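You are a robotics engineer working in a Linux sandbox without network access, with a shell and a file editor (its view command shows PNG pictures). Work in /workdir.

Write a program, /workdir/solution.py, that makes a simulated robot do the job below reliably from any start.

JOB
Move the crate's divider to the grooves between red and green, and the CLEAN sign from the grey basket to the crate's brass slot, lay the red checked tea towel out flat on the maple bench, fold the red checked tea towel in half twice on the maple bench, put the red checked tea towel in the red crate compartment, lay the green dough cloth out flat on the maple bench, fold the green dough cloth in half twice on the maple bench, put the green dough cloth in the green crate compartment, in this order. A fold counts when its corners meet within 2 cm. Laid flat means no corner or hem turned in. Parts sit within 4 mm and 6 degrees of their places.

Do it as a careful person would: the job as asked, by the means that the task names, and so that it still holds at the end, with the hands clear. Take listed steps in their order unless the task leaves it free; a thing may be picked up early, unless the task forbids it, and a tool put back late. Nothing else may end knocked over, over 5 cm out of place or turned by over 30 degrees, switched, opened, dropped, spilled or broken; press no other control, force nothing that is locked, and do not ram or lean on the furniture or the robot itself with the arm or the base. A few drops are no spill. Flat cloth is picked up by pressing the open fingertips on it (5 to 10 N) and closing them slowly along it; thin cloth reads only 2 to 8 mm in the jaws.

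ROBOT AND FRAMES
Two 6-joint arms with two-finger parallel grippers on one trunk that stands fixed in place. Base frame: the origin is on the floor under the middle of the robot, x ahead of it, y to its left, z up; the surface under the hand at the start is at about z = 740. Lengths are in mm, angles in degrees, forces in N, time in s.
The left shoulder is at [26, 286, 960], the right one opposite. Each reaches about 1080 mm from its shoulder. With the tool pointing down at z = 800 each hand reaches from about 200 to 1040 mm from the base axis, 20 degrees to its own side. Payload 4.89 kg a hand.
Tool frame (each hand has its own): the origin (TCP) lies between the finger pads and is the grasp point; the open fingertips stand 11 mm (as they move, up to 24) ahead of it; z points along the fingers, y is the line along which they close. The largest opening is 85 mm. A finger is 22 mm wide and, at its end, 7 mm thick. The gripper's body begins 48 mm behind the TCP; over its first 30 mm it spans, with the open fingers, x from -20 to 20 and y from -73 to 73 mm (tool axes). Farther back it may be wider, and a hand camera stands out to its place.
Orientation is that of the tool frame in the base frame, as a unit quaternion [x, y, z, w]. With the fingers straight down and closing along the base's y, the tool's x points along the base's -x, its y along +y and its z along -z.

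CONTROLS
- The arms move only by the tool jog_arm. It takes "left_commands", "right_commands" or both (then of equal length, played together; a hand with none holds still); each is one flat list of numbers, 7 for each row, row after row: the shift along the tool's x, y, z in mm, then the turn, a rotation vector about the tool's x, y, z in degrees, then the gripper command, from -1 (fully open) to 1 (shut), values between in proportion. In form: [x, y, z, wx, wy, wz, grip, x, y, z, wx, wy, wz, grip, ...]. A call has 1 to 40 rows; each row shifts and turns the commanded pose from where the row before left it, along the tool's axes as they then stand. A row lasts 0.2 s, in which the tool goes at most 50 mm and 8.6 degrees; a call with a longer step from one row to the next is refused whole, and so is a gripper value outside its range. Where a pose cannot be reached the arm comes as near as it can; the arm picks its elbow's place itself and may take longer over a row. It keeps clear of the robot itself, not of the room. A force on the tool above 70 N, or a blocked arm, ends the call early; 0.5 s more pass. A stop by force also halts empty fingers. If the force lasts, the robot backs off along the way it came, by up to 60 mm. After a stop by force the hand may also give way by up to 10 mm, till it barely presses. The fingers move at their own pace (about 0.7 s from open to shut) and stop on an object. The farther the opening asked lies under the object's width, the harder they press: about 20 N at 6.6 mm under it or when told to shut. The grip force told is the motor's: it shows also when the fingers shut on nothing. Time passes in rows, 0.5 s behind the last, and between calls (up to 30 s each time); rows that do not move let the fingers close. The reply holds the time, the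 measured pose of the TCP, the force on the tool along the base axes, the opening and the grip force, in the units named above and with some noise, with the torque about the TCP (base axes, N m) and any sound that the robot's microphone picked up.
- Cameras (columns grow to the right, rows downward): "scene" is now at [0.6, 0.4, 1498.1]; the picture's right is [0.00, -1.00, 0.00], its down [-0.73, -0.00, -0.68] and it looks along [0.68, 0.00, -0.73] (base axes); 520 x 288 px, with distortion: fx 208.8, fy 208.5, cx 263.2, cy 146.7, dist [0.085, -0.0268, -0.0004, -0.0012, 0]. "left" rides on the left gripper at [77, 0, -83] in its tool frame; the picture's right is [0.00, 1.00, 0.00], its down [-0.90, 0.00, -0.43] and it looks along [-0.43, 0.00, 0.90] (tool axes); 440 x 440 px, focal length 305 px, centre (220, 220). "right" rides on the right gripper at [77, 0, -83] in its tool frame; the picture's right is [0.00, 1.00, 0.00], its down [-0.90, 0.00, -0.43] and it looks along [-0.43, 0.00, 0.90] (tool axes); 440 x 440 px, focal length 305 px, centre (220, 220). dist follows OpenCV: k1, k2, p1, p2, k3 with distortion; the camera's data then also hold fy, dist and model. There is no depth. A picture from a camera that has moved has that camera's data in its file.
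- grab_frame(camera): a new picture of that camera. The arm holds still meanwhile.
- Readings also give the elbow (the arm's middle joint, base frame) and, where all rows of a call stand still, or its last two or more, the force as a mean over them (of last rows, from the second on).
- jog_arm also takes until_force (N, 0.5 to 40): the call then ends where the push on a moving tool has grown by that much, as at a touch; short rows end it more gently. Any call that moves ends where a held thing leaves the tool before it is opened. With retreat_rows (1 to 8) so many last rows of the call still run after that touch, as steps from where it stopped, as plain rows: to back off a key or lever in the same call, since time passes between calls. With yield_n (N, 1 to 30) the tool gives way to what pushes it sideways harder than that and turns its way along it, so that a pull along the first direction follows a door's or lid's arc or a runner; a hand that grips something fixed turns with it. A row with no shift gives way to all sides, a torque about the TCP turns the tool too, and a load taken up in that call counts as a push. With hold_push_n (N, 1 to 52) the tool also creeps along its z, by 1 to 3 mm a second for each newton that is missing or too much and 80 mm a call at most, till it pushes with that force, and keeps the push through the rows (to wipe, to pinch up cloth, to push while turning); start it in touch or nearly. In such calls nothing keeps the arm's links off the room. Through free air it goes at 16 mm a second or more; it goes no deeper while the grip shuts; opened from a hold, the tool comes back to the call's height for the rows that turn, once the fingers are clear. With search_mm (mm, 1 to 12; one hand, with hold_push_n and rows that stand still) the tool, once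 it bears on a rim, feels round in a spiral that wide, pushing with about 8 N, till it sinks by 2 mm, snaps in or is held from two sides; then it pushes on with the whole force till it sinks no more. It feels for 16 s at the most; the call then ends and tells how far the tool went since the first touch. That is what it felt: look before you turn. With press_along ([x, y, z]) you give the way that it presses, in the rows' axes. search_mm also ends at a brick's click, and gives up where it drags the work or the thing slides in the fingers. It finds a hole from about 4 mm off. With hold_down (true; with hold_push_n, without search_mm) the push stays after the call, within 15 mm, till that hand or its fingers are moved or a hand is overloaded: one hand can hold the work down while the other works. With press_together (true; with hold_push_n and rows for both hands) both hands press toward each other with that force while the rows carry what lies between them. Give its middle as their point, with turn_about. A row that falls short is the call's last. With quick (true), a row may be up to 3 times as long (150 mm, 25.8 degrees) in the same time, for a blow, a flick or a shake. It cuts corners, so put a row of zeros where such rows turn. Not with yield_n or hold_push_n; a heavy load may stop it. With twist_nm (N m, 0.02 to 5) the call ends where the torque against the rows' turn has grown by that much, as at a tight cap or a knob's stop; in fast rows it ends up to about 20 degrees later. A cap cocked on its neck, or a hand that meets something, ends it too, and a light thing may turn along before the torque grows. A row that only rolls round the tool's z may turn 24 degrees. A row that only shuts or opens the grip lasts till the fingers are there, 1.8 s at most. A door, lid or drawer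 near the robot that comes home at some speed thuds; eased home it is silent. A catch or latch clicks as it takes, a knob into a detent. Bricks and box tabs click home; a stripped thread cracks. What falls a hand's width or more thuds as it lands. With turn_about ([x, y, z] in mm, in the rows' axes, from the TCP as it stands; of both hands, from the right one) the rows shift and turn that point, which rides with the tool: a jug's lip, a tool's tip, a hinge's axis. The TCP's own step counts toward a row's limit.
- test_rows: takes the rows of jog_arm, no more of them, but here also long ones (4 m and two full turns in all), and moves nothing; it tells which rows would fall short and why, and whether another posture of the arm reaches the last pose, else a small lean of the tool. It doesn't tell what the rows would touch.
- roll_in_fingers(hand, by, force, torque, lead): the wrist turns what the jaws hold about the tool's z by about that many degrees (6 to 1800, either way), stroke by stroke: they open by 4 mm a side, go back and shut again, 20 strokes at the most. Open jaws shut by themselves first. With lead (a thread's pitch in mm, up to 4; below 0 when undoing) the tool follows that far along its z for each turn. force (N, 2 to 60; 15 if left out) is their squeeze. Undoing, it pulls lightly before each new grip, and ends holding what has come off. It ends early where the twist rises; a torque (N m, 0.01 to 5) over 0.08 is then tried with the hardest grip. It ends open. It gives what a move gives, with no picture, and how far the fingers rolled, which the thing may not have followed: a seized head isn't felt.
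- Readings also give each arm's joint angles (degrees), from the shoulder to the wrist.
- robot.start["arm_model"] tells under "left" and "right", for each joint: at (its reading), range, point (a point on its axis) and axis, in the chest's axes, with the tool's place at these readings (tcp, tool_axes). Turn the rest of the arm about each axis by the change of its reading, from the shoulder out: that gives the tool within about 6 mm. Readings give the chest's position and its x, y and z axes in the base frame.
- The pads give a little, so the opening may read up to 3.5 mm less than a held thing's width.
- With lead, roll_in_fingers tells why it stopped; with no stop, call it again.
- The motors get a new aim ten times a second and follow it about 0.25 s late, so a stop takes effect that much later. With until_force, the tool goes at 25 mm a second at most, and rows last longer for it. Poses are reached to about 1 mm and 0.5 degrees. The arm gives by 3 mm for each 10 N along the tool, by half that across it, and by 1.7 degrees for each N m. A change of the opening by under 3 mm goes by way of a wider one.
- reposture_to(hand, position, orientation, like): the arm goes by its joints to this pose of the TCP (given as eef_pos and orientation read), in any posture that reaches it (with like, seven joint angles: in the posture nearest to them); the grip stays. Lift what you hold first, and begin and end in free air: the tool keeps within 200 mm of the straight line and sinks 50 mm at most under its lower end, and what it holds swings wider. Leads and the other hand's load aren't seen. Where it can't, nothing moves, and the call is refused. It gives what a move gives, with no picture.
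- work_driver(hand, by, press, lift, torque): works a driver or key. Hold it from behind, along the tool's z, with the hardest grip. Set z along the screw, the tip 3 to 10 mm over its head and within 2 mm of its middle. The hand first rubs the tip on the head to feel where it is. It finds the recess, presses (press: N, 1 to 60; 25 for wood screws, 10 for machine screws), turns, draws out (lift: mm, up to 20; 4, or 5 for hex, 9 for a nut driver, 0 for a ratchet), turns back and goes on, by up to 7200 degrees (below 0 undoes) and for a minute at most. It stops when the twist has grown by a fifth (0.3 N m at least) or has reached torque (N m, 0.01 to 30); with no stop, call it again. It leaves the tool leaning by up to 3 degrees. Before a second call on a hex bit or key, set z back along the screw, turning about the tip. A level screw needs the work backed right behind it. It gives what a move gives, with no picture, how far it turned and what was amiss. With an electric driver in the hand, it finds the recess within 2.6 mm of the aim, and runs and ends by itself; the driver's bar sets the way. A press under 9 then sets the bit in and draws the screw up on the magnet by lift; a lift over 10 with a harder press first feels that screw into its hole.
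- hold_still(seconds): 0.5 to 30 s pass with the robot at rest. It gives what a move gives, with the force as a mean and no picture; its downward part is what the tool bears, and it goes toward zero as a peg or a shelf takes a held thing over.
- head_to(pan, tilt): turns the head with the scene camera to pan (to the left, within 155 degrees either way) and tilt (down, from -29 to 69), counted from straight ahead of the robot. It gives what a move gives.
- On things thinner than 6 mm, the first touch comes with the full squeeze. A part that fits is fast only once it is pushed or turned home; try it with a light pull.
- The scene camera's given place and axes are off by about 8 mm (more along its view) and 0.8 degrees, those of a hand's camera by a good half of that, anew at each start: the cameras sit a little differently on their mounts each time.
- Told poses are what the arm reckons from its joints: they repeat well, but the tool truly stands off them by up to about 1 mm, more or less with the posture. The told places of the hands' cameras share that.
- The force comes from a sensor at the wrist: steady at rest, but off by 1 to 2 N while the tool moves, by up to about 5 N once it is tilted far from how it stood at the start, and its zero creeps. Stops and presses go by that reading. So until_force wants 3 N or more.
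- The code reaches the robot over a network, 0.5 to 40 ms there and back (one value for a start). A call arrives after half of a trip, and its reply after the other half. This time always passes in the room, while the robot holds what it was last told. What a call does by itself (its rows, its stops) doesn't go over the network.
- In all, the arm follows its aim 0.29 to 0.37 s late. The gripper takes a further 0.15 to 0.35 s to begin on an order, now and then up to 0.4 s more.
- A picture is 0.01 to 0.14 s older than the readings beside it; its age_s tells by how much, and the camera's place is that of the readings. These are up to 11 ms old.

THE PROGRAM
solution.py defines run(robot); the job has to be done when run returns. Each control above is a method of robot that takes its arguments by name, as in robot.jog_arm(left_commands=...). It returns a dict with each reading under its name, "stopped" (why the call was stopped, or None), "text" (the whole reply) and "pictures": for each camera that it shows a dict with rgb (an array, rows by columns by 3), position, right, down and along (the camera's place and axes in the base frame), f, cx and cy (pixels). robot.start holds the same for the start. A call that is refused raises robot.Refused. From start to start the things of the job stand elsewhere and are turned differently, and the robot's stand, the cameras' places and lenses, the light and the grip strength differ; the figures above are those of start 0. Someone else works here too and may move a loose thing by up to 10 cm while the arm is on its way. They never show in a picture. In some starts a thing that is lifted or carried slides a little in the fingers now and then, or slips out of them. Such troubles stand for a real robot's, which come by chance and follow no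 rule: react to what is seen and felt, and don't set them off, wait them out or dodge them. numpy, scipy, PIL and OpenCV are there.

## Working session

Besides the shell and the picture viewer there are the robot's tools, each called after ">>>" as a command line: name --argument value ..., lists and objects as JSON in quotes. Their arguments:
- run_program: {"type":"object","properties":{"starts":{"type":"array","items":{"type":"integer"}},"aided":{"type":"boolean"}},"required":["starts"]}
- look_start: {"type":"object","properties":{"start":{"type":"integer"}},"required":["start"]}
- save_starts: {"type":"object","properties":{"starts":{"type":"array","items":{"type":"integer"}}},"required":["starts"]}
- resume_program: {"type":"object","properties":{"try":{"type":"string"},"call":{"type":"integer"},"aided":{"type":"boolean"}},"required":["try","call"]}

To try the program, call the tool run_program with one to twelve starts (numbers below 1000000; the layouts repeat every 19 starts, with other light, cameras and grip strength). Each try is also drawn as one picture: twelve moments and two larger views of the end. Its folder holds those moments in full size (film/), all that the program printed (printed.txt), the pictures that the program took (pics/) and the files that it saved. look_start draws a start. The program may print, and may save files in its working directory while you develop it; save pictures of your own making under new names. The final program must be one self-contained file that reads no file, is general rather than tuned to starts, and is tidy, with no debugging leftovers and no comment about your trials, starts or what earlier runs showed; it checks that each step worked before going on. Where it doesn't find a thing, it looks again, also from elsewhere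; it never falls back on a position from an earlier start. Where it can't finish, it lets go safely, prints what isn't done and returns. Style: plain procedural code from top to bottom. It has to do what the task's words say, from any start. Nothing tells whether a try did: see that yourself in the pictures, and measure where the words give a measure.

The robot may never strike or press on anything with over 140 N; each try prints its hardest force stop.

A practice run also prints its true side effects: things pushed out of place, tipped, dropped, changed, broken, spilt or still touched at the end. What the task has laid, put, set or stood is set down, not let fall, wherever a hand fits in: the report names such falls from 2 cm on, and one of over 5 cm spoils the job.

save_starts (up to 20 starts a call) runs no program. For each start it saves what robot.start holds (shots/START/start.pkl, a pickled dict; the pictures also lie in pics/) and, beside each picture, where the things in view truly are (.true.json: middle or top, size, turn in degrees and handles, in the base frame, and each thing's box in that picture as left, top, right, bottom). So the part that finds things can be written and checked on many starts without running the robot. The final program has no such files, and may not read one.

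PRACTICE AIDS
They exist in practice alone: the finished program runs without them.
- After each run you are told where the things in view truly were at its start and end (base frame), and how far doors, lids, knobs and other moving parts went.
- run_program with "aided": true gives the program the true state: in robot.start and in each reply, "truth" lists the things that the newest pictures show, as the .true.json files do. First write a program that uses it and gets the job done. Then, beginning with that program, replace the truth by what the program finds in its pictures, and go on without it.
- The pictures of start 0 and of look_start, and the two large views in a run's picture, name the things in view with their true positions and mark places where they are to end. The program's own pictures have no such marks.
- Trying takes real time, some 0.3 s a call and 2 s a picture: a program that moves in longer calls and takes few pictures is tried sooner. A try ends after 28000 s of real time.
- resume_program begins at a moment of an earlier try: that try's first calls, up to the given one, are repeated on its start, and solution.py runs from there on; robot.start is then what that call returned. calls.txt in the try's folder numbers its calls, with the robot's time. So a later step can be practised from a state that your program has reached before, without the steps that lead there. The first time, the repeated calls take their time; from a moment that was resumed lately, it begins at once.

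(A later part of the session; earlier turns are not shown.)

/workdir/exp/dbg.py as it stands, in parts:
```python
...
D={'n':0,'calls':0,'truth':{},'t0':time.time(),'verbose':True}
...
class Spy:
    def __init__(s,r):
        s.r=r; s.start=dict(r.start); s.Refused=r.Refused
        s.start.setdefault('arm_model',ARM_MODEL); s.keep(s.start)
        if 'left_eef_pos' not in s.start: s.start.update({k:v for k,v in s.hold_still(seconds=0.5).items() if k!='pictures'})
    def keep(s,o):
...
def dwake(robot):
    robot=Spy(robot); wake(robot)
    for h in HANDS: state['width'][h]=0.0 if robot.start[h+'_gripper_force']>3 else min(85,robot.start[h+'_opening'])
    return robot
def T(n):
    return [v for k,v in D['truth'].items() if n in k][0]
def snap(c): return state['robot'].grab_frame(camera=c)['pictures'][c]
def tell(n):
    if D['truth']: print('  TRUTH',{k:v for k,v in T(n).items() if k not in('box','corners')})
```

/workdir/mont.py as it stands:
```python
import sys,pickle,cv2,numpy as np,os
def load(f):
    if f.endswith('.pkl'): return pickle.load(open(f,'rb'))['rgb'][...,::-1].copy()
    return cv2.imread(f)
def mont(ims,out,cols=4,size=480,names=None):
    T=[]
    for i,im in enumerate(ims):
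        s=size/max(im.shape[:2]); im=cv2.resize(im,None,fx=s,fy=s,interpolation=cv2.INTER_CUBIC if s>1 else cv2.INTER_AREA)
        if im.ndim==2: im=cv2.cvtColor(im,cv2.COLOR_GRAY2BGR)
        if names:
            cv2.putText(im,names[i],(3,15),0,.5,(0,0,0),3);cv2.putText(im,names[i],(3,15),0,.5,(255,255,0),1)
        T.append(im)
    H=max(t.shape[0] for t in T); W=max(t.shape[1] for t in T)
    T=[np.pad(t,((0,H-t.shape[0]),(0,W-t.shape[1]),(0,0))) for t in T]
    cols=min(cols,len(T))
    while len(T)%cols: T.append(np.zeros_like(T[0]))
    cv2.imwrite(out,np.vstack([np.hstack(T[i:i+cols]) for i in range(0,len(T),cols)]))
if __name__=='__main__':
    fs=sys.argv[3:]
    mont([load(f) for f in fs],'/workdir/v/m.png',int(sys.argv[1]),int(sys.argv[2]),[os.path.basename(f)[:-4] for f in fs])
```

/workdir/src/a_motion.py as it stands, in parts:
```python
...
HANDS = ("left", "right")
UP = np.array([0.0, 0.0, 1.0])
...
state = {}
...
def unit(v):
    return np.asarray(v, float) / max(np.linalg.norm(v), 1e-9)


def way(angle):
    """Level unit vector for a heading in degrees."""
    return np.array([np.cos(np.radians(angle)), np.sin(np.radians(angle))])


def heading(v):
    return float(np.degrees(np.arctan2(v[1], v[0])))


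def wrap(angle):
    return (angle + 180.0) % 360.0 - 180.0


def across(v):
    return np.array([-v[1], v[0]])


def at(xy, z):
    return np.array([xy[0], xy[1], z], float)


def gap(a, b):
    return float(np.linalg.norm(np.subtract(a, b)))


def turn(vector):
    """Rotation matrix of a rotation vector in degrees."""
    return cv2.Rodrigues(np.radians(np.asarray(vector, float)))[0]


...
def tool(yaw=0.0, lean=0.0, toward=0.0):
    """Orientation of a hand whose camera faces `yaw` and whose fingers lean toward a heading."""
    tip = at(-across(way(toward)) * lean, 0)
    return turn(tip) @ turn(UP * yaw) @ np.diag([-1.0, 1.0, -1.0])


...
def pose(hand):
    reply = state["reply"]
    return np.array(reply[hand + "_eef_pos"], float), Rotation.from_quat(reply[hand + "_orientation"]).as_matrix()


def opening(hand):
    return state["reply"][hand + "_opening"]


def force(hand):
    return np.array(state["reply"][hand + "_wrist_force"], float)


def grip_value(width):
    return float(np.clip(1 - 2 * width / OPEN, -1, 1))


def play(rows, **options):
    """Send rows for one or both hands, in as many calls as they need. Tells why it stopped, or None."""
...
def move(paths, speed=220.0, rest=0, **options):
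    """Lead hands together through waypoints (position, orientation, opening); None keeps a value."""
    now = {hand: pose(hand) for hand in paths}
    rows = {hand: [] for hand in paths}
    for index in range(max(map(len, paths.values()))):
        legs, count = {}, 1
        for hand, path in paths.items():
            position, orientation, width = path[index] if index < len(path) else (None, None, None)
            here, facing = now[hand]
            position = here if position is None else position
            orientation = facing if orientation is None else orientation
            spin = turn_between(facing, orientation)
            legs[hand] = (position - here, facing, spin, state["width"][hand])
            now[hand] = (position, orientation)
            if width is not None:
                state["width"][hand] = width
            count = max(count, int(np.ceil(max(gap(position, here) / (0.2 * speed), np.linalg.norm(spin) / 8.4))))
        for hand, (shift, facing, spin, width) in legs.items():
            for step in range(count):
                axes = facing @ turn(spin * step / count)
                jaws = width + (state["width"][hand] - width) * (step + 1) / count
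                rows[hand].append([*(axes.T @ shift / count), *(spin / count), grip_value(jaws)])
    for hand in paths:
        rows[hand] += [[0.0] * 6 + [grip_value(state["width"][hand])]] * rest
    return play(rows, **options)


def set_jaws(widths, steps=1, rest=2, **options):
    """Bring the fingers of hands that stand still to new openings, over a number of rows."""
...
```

View /workdir/v/m.png

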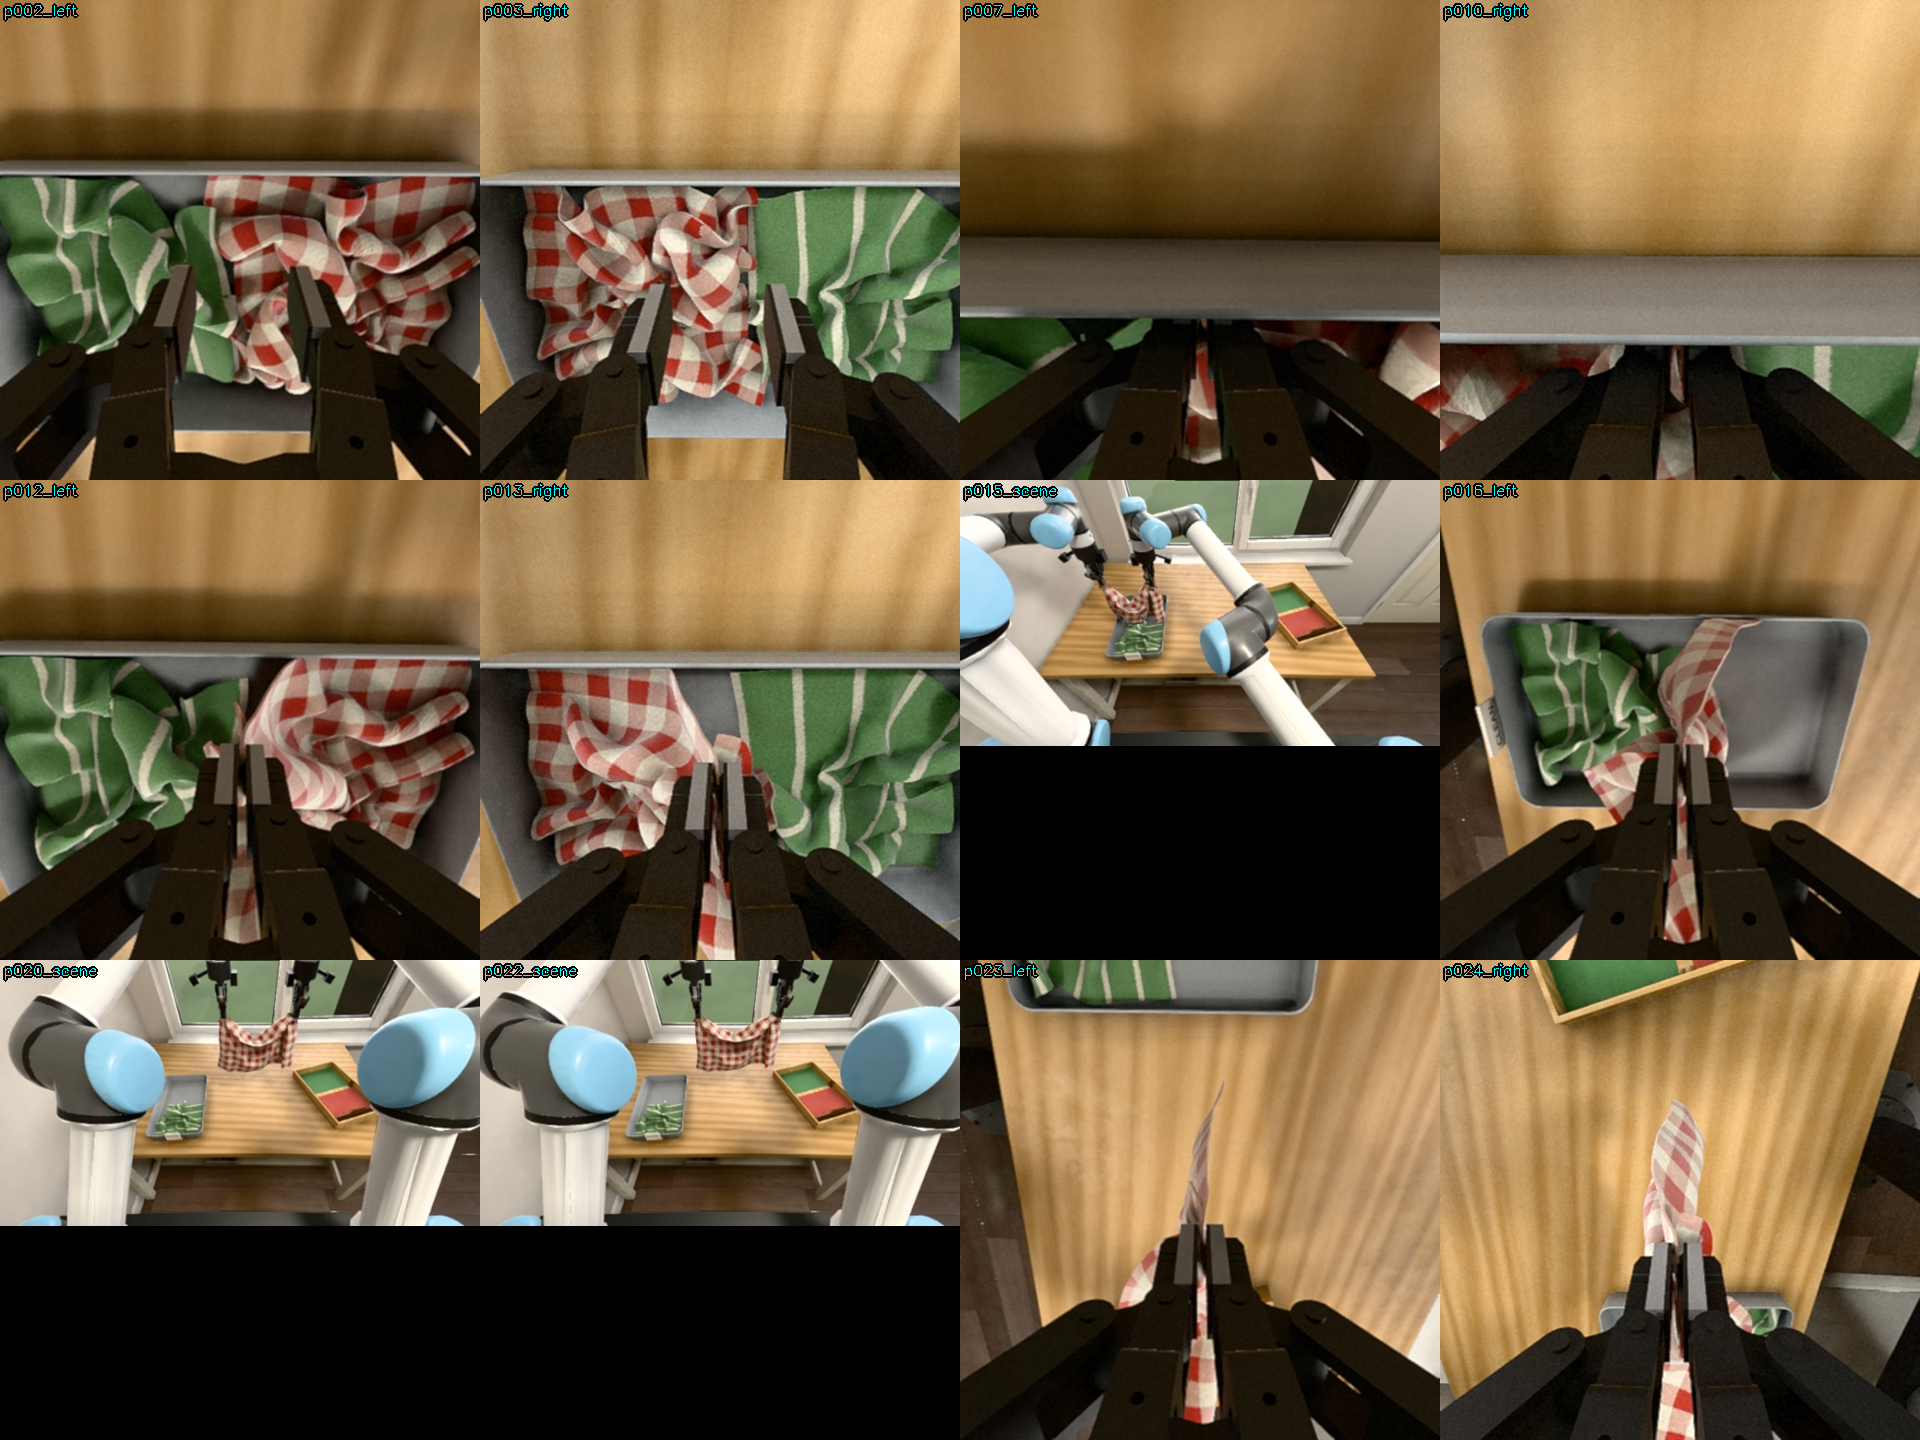

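```bash
cd /workdir; cat > exp/e4.py <<'EOF'
def run(robot):
    robot=dwake(robot)
    y=-50
    def both(x,d,z): return {'left':[(at((x,y+d),z),None,None)],'right':[(at((x,y-d),z),None,None)]}
    move(both(700,145,1060))
    for d in range(160,230,8):
        move(both(700,d,1060),speed=50,rest=2); snap('scene'); tell('towel')
        if force('right')[1]-force('left')[1]>3: break
    move(both(700,d-4,1010))
    move(both(700-240,d-4,772),speed=120); snap('scene'); tell('towel')
    move(both(700-270,d-4,770),speed=60); snap('scene'); tell('towel'); snap('left'); snap('right')
    set_jaws({'left':40,'right':40},steps=3); snap('left'); snap('right'); tell('towel')
    move(both(700-270,d-4,900),speed=100); snap('scene'); tell('towel'); snap('left'); snap('right')
    move({'left':[(at((500,350),1000),tool(0),85)],'right':[(at((590,-50),1150),tool(0,-25),85)]}); snap('right')
EOF
cat src/a_motion.py exp/dbg.py exp/e4.py > solution.py
cat > last.sh <<'EOF'
#!/bin/bash
# usage: last.sh COLS SIZE [glob]
cd /workdir; d=$(ls -d runs/*|tail -1); echo $d; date; python3 mont.py ${1:-4} ${2:-480} $d/${3:-p*}.pkl
EOF
chmod +x last.sh
```

```text
(no output)
```

>>> resume_program --try "004_start0" --call 21 --aided true

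```text
start 0: the program ran to its end; ended at 74 s after 25 calls; force stops 0; side effects: none; picture: runs/005_start0/film.png
truly, at the start (base frame, mm): linen crate middle [734.0, -473.0, 765.0], turned 109.0 degrees; crate divider middle [576.0, -529.0, 779.0], turned 109.0 degrees; clean sign middle [436.0, 289.0, 781.0], turned -86.0 degrees; red checked tea towel middle [717.0, 308.0, 759.0], its own corners [[808.0, 422.0, 746.0], [613.0, 412.0, 768.0], [653.0, 195.0, 747.0], [811.0, 207.0, 749.0]], 32% lying open; maple bench top [810.0, -10.0, 740.0], turned 90.0 degrees; red crate compartment top [641.0, -506.0, 746.0], turned 109.0 degrees; green dough cloth middle [545.0, 298.0, 758.0], its own corners [[617.0, 385.0, 767.0], [445.0, 386.0, 753.0], [459.0, 193.0, 745.0], [645.0, 208.0, 745.0]], 45% lying open; green crate compartment top [827.0, -440.0, 746.0], turned 109.0 degrees; grey wash basket middle [629.0, 302.0, 767.0], turned -86.0 degrees
truly, at the end (base frame, mm): linen crate middle [734.0, -473.0, 765.0], turned 109.0 degrees; clean sign middle [436.0, 289.0, 781.0], turned -86.0 degrees; red checked tea towel middle [521.0, -68.0, 743.0], its own corners [[683.0, 133.0, 741.0], [441.0, 145.0, 741.0], [425.0, -249.0, 741.0], [632.0, -284.0, 743.0]], 84% lying open; maple bench top [810.0, -10.0, 740.0], turned 90.0 degrees; green dough cloth middle [549.0, 297.0, 758.0], its own corners [[651.0, 382.0, 745.0], [445.0, 387.0, 753.0], [460.0, 193.0, 745.0], [657.0, 207.0, 745.0]], 50% lying open; grey wash basket middle [629.0, 302.0, 767.0], turned -86.0 degrees
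 o2.8 g5.7 r [700.6, -226.0, 1060.0] F[0.3, 0.5, 0.0] o4.0 g20.2  
  #7 pic scene
  TRUTH {'name': 'red checked tea towel', 'centre': [701.0, -64.0, 942.0], 'top_z': 1056.0, 'own_corners': [[709.0, 131.0, 784.0], [688.0, 148.0, 1029.0], [701.0, -238.0, 1015.0], [716.0, -250.0, 826.0]], 'lies_open': 0.14}
  #8 jog 3r 2s t=59 l [700.0, 133.2, 1059.7] F[-0.2, -2.4, 0.0] o2.8 g5.7 r [699.5, -233.9, 1059.8] F[0.1, 2.6, -0.2] o4.0 g19.8  
  #9 pic scene
  TRUTH {'name': 'red checked tea towel', 'centre': [700.0, -68.0, 945.0], 'top_z': 1055.0, 'own_corners': [[707.0, 128.0, 786.0], [687.0, 149.0, 1025.0], [700.0, -247.0, 1016.0], [722.0, -262.0, 827.0]], 'lies_open': 0.09}
  #10 jog 2r 2s t=60 l [700.1, 131.1, 1010.4] F[0.0, 0.2, 0.2] o2.8 g5.2 r [700.0, -230.1, 1010.1] F[0.0, 0.1, -0.2] o4.0 g19.9  
  #11 jog 15r 9s t=64 l [459.8, 129.6, 771.5] F[0.3, 0.1, 0.1] o2.8 g5.7 r [459.4, -229.4, 772.5] F[0.4, 0.0, 1.1] o4.0 g19.6  
  #12 pic scene
  TRUTH {'name': 'red checked tea towel', 'centre': [551.0, -68.0, 744.0], 'top_z': 768.0, 'own_corners': [[713.0, 132.0, 741.0], [470.0, 145.0, 741.0], [462.0, -244.0, 741.0], [659.0, -284.0, 743.0]], 'lies_open': 0.82}
  #13 jog 3r 3s t=65 l [429.6, 130.6, 769.9] F[0.0, 0.2, 0.2] o2.8 g5.7 r [430.3, -229.8, 770.0] F[1.1, -0.2, 1.4] o4.0 g19.9  
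  #14 pic scene
  TRUTH {'name': 'red checked tea towel', 'centre': [522.0, -68.0, 744.0], 'top_z': 766.0, 'own_corners': [[683.0, 133.0, 741.0], [441.0, 146.0, 741.0], [441.0, -237.0, 741.0], [632.0, -285.0, 743.0]], 'lies_open': 0.82}
  #15 pic left
  #16 pic right
  #17 jog 5r 5s t=68 l [429.8, 130.6, 769.8] F[-0.5, 0.4, -0.4] o40.0 g0.0 r [430.1, -229.8, 769.5] F[0.2, -0.3, -0.1] o40.0 g0.1  
  #18 pic left
  #19 pic right
  TRUTH {'name': 'red checked tea towel', 'centre': [521.0, -68.0, 743.0], 'top_z': 773.0, 'own_corners': [[683.0, 133.0, 741.0], [441.0, 145.0, 741.0], [425.0, -249.0, 741.0], [632.0, -284.0, 743.0]], 'lies_open': 0.84}
  #20 jog 7r 2s t=70 l [429.5, 129.7, 900.1] F[-0.5, 0.7, -0.8] o40.0 g0.1 r [430.3, -229.7, 899.7] F[-0.3, 0.5, -0.3] o40.0 g0.1  
  #21 pic scene
  TRUTH {'name': 'red checked tea towel', 'centre': [521.0, -68.0, 743.0], 'top_z': 773.0, 'own_corners': [[683.0, 133.0, 741.0], [441.0, 145.0, 741.0], [425.0, -249.0, 741.0], [632.0, -284.0, 743.0]], 'lies_open': 0.84}
  #22 pic left
  #23 pic right
  #24 jog 12r 2s t=74 l [501.5, 349.2, 999.8] F[-0.8, -0.1, -1.2] o84.8 g0.1 r [590.5, -49.6, 1149.8] F[0.0, 0.3, -1.0] o84.8 g0.0  
  #25 pic right
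```

```bash
/workdir/last.sh 5 390
```

```text
runs/005_start0
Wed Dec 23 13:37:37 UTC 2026
```

View /workdir/v/m.png

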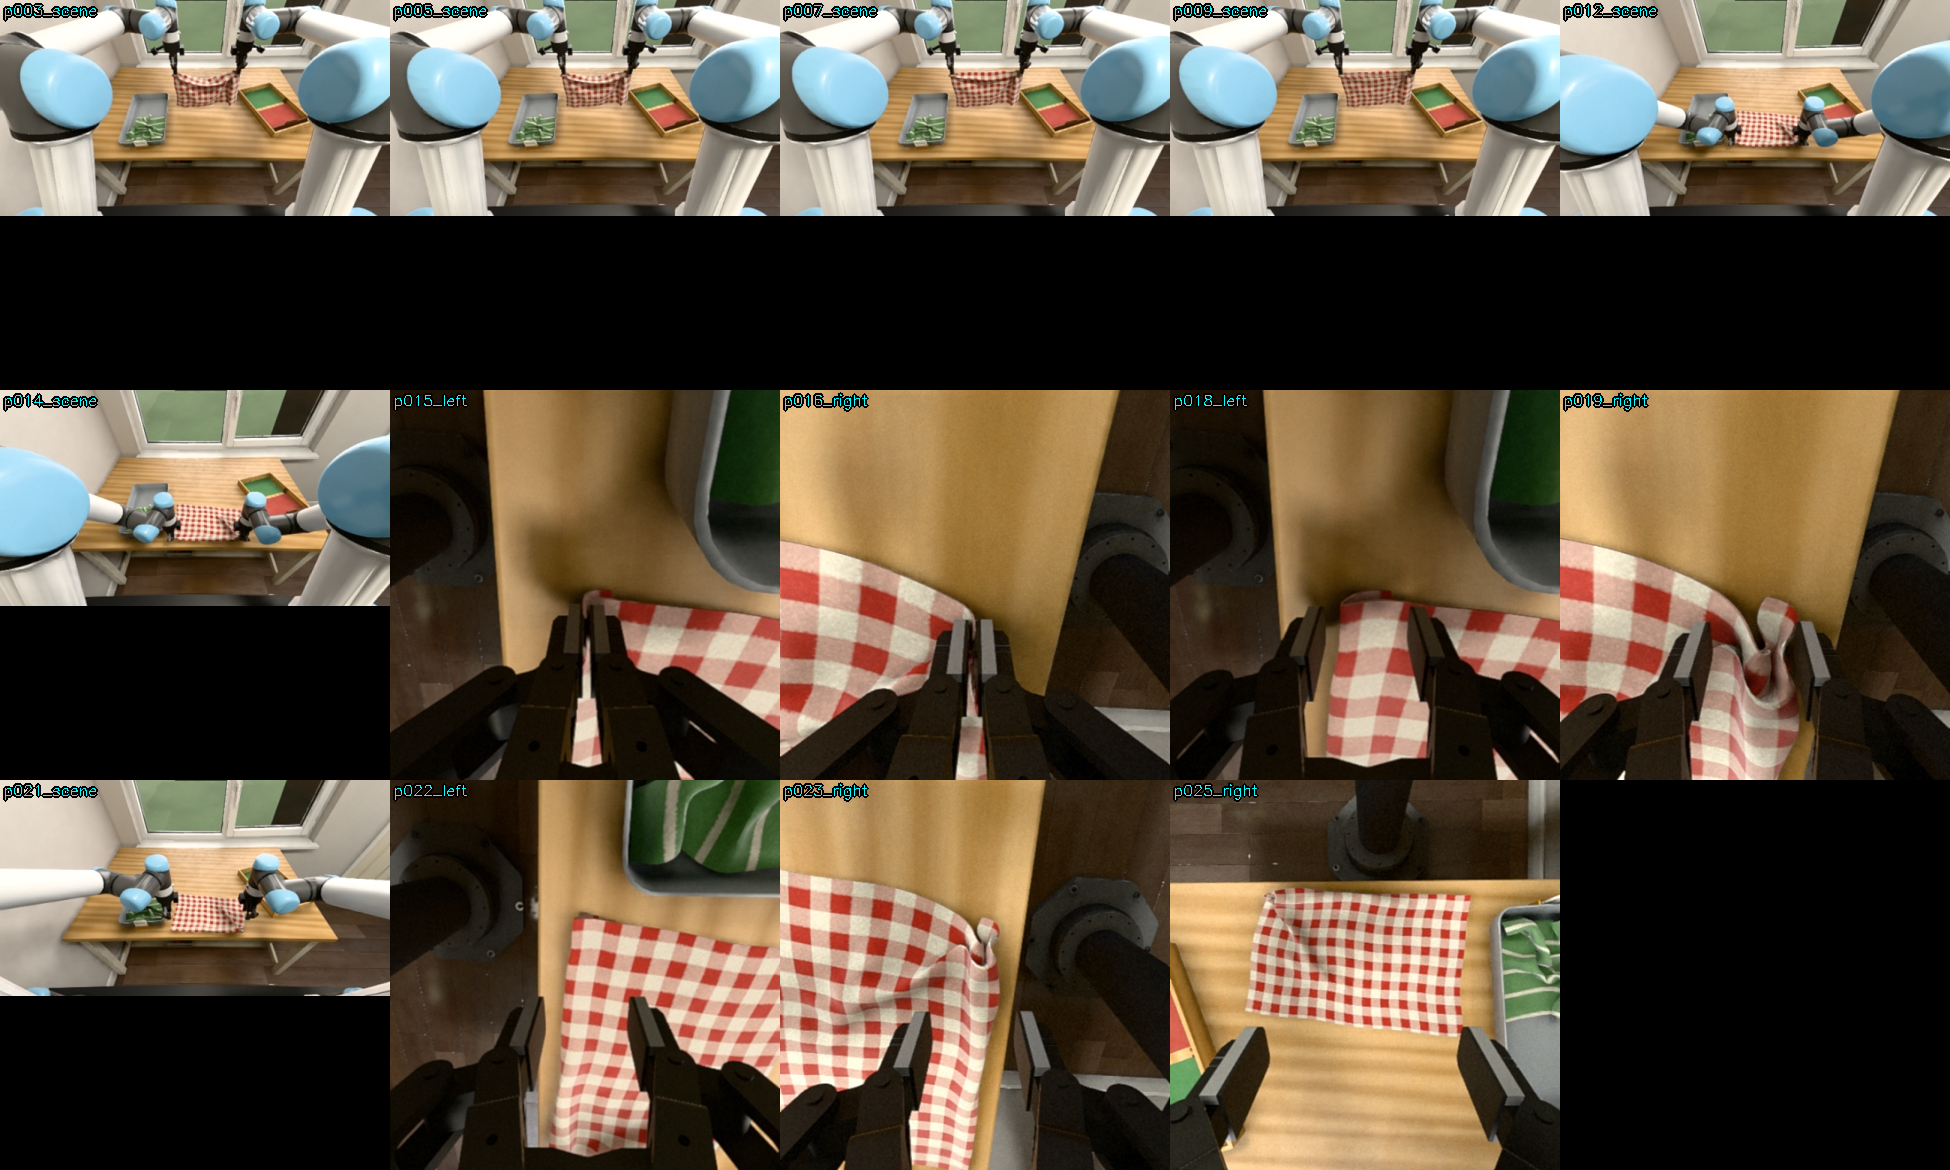

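>>> save_starts --starts '[38,57,76,95,114,133,152,171,190,209]'

```text
shots/38: start.pkl, pics/000_scene.true.json, pics/000_right.true.json, pics/000_left.true.json
shots/57: start.pkl, pics/000_scene.true.json, pics/000_right.true.json, pics/000_left.true.json
shots/76: start.pkl, pics/000_scene.true.json, pics/000_right.true.json, pics/000_left.true.json
shots/95: start.pkl, pics/000_scene.true.json, pics/000_right.true.json, pics/000_left.true.json
shots/114: start.pkl, pics/000_scene.true.json, pics/000_right.true.json, pics/000_left.true.json
shots/133: start.pkl, pics/000_scene.true.json, pics/000_right.true.json, pics/000_left.true.json
shots/152: start.pkl, pics/000_scene.true.json, pics/000_right.true.json, pics/000_left.true.json
shots/171: start.pkl, pics/000_scene.true.json, pics/000_right.true.json, pics/000_left.true.json
shots/190: start.pkl, pics/000_scene.true.json, pics/000_right.true.json, pics/000_left.true.json
shots/209: start.pkl, pics/000_scene.true.json, pics/000_right.true.json, pics/000_left.true.json
```

```bash
cd /workdir
python3 - <<'EOF'
import pickle
tab=[pickle.load(open(f'/workdir/shots/{19*i}/start.pkl','rb'))['left_eef_pos'] for i in range(12)]
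open('/workdir/exp/dbg.py','a').write('''def variant():
    return int(np.argmin([gap(p,state['robot'].start['left_eef_pos']) for p in %r]))
'''%tab)
s=open('/workdir/src/a_motion.py').read()
s=s.replace("legs[hand] = (position - here, facing, spin, state[\"width\"][hand])","legs[hand] = (position - here, facing, spin)")
s=s.replace("for hand, (shift, facing, spin, width) in legs.items():","for hand, (shift, facing, spin) in legs.items():")
s=s.replace("                jaws = width + (state[\"width\"][hand] - width) * (step + 1) / count\n","")
s=s.replace("grip_value(jaws)])","grip_value(state[\"width\"][hand])])")
open('/workdir/src/a_motion.py','w').write(s)
EOF
cat > exp/c1.py <<'EOF'
def C(n='towel'): return np.array(T(n)['own_corners'])
def near_yaw(y,want): return y if abs(wrap(y-want))<=90 else wrap(y+180)
def pinch2(g,w,z=740,steps=4,push=7):
    move({h:[(at(pose(h)[0],max(pose(h)[0][2],870)),None,w)] for h in g})
    move({h:[(at((pose(h)[0][:2]+p)/2,900),tool(-25 if h=='left' else 25),w),(at(p,860),R,w),(at(p,z+30),R,w)] for h,(p,R) in g.items()})
    rows=[[0.]*6+[grip_value(x)] for x in [w]*4+list(np.linspace(w,0,steps+1)[1:])+[0]]
    for h in g: state['width'][h]=0
    play({h:rows for h in g},hold_push_n=push)
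    print('pinched',[(opening(h),state['reply'][h+'_gripper_force'],pose(h)[0][2]) for h in g])
def report(tag,n='towel'):
    c=C(n); t=T(n)
    print('==',tag,'t=%.0f real=%.0f'%(state['reply']['clock'],time.time()-D['t0']),'open',t['lies_open'],'top',t['top_z'],c.astype(int).tolist(),'sides',[round(gap(c[i],c[i-3])) for i in range(4)],'diag',round(gap(c[0],c[2])),round(gap(c[1],c[3])))
def overview(n='towel',z=1130):
    move({h:[(at(pose(h)[0],860),None,None)] for h in HANDS},speed=150); snap('left'); snap('right')
    c=T(n)['centre']
    move({'left':[(at((500,300),1000),tool(0),None)],'right':[(at((c[0]+50,c[1]),z),tool(0,-25),85)]}); snap('right')
def from_basket(x=720):
    b=T('basket'); u=way(b['yaw']+90); v=across(u); o=np.array(b['centre'][:2]); a=heading(u)
    pl=o+u*12+v*92; pr=o+u*30-v*92
    pinch2({'left':(pl,tool(a-90)),'right':(pr,tool(a+90))},36,z=748)
    y=-50
    def both(x,d,z): return {'left':[(at((x,y+d),z),tool(-90),None)],'right':[(at((x,y-d),z),tool(90),None)]}
    move({'left':[(at(pl,950),None,None),(at((600,330),1110),None,None)],'right':[(at(pr,950),None,None),(at((600,60),1110),None,None)]})
    move(both(x,160,1110)); move(both(x,168,1050))
    for d in range(174,200,4):
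        move(both(x,d,1050),speed=50,rest=0)
        if force('right')[1]-force('left')[1]>2: break
    move(both(x,d-4,1010)); move(both(x-250,d-4,785),speed=150)
    set_jaws({'left':40,'right':40},rest=0); overview(); report('first')
def grasps(cl,cr,inward,V):
    e=unit(cl-cr); g={}
    for h,c,s in (('left',cl,-e),('right',cr,e)):
        p=c+s*V['side']+inward*V['perp']
        close=unit(inward*np.cos(np.radians(V['ang']))+s*np.sin(np.radians(V['ang'])))
        yaw=heading(close)+90
        yaw=near_yaw(yaw,heading(s)) if abs(abs(wrap(yaw-heading(s)))-90)>20 and abs(heading(s))<135 else near_yaw(yaw,-30 if h=='left' else 30)
        g[h]=(p,tool(yaw))
    return g
def release(V,hs=HANDS):
    if V['press']:
        rows=[[0.]*6+[grip_value(x)] for x in [0]*4+list(np.linspace(0,V['w'],4)[1:])]
        for h in hs: state['width'][h]=V['w']
        play({h:rows for h in hs},hold_push_n=V['press'])
    else: set_jaws({h:V['w'] for h in hs},rest=1)
def fold(g,tg,V,zend=772):
    P={}
    for h in g:
        a,b=g[h][0],tg[h]; L=gap(a,b)
        P[h]=[(at(a+(b-a)*s,zend+L*z),None,None) for s,z in ((.07,.14),(.25,.33),(.5,.40),(.75,.31),(.93,.13),(1,.03),(1,0))]
    move(P,speed=130)
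EOF
cat > exp/e5.py <<'EOF'
VS=[dict(ang=0,w=26,side=14,perp=17,press=3),dict(ang=0,w=30,side=14,perp=6,press=0),
    dict(ang=90,w=26,side=17,perp=10,press=3),dict(ang=90,w=30,side=6,perp=10,press=0),
    dict(ang=45,w=30,side=9,perp=9,press=0),dict(ang=45,w=26,side=19,perp=19,press=3),
    dict(ang=-45,w=24,side=16,perp=16,press=0),dict(ang=0,w=18,side=14,perp=13,press=0)]
def run(robot):
    robot=dwake(robot); D['verbose']=False; V=VS[variant()]; print(V)
    from_basket()
    c=C()[:,:2]; g=grasps(c[0],c[3],across(unit(c[0]-c[3])),V); pinch2(g,V['w']); report('pinch')
    d=gap(g['left'][0],g['right'][0])/2-1
    Rs={h:turn(UP*(90-heading(c[0]-c[3])))@g[h][1] for h in g}
    def both(*pts): return {h:[(at((x,-60+s*d),z),Rs[h],None) for x,z in pts] for h,s in (('left',1),('right',-1))}
    move(both((560,950),(470,1090)),speed=180); report('hang')
    move(both((480,1040),(740,790),(770,775),(770,769)),speed=150); report('laid')
    release(V); overview(); report('flat')
    c=C()[:,:2]; inw=unit(c[3]-c[0]); g=grasps(c[0],c[1],inw,V); pinch2(g,V['w'])
    t=grasps(c[3],c[2],-inw,V); fold(g,{h:t[h][0] for h in t},V); report('fold1 held'); release(V); overview(); report('fold1')
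    c=C()[:,:2]; far=(c[0]+c[3])/2; nr=(c[1]+c[2])/2; inw=unit(nr-far); e=-across(inw)*203
    g=grasps(far+e,far,inw,V); pinch2(g,V['w'])
    t=grasps(nr+e,nr,-inw,V); fold(g,{h:t[h][0] for h in t},V,775); report('fold2 held'); release(V); overview(z=1000); report('fold2')
EOF
cat src/a_motion.py exp/dbg.py exp/c1.py exp/e5.py > solution.py
```

```text
(no output)
```

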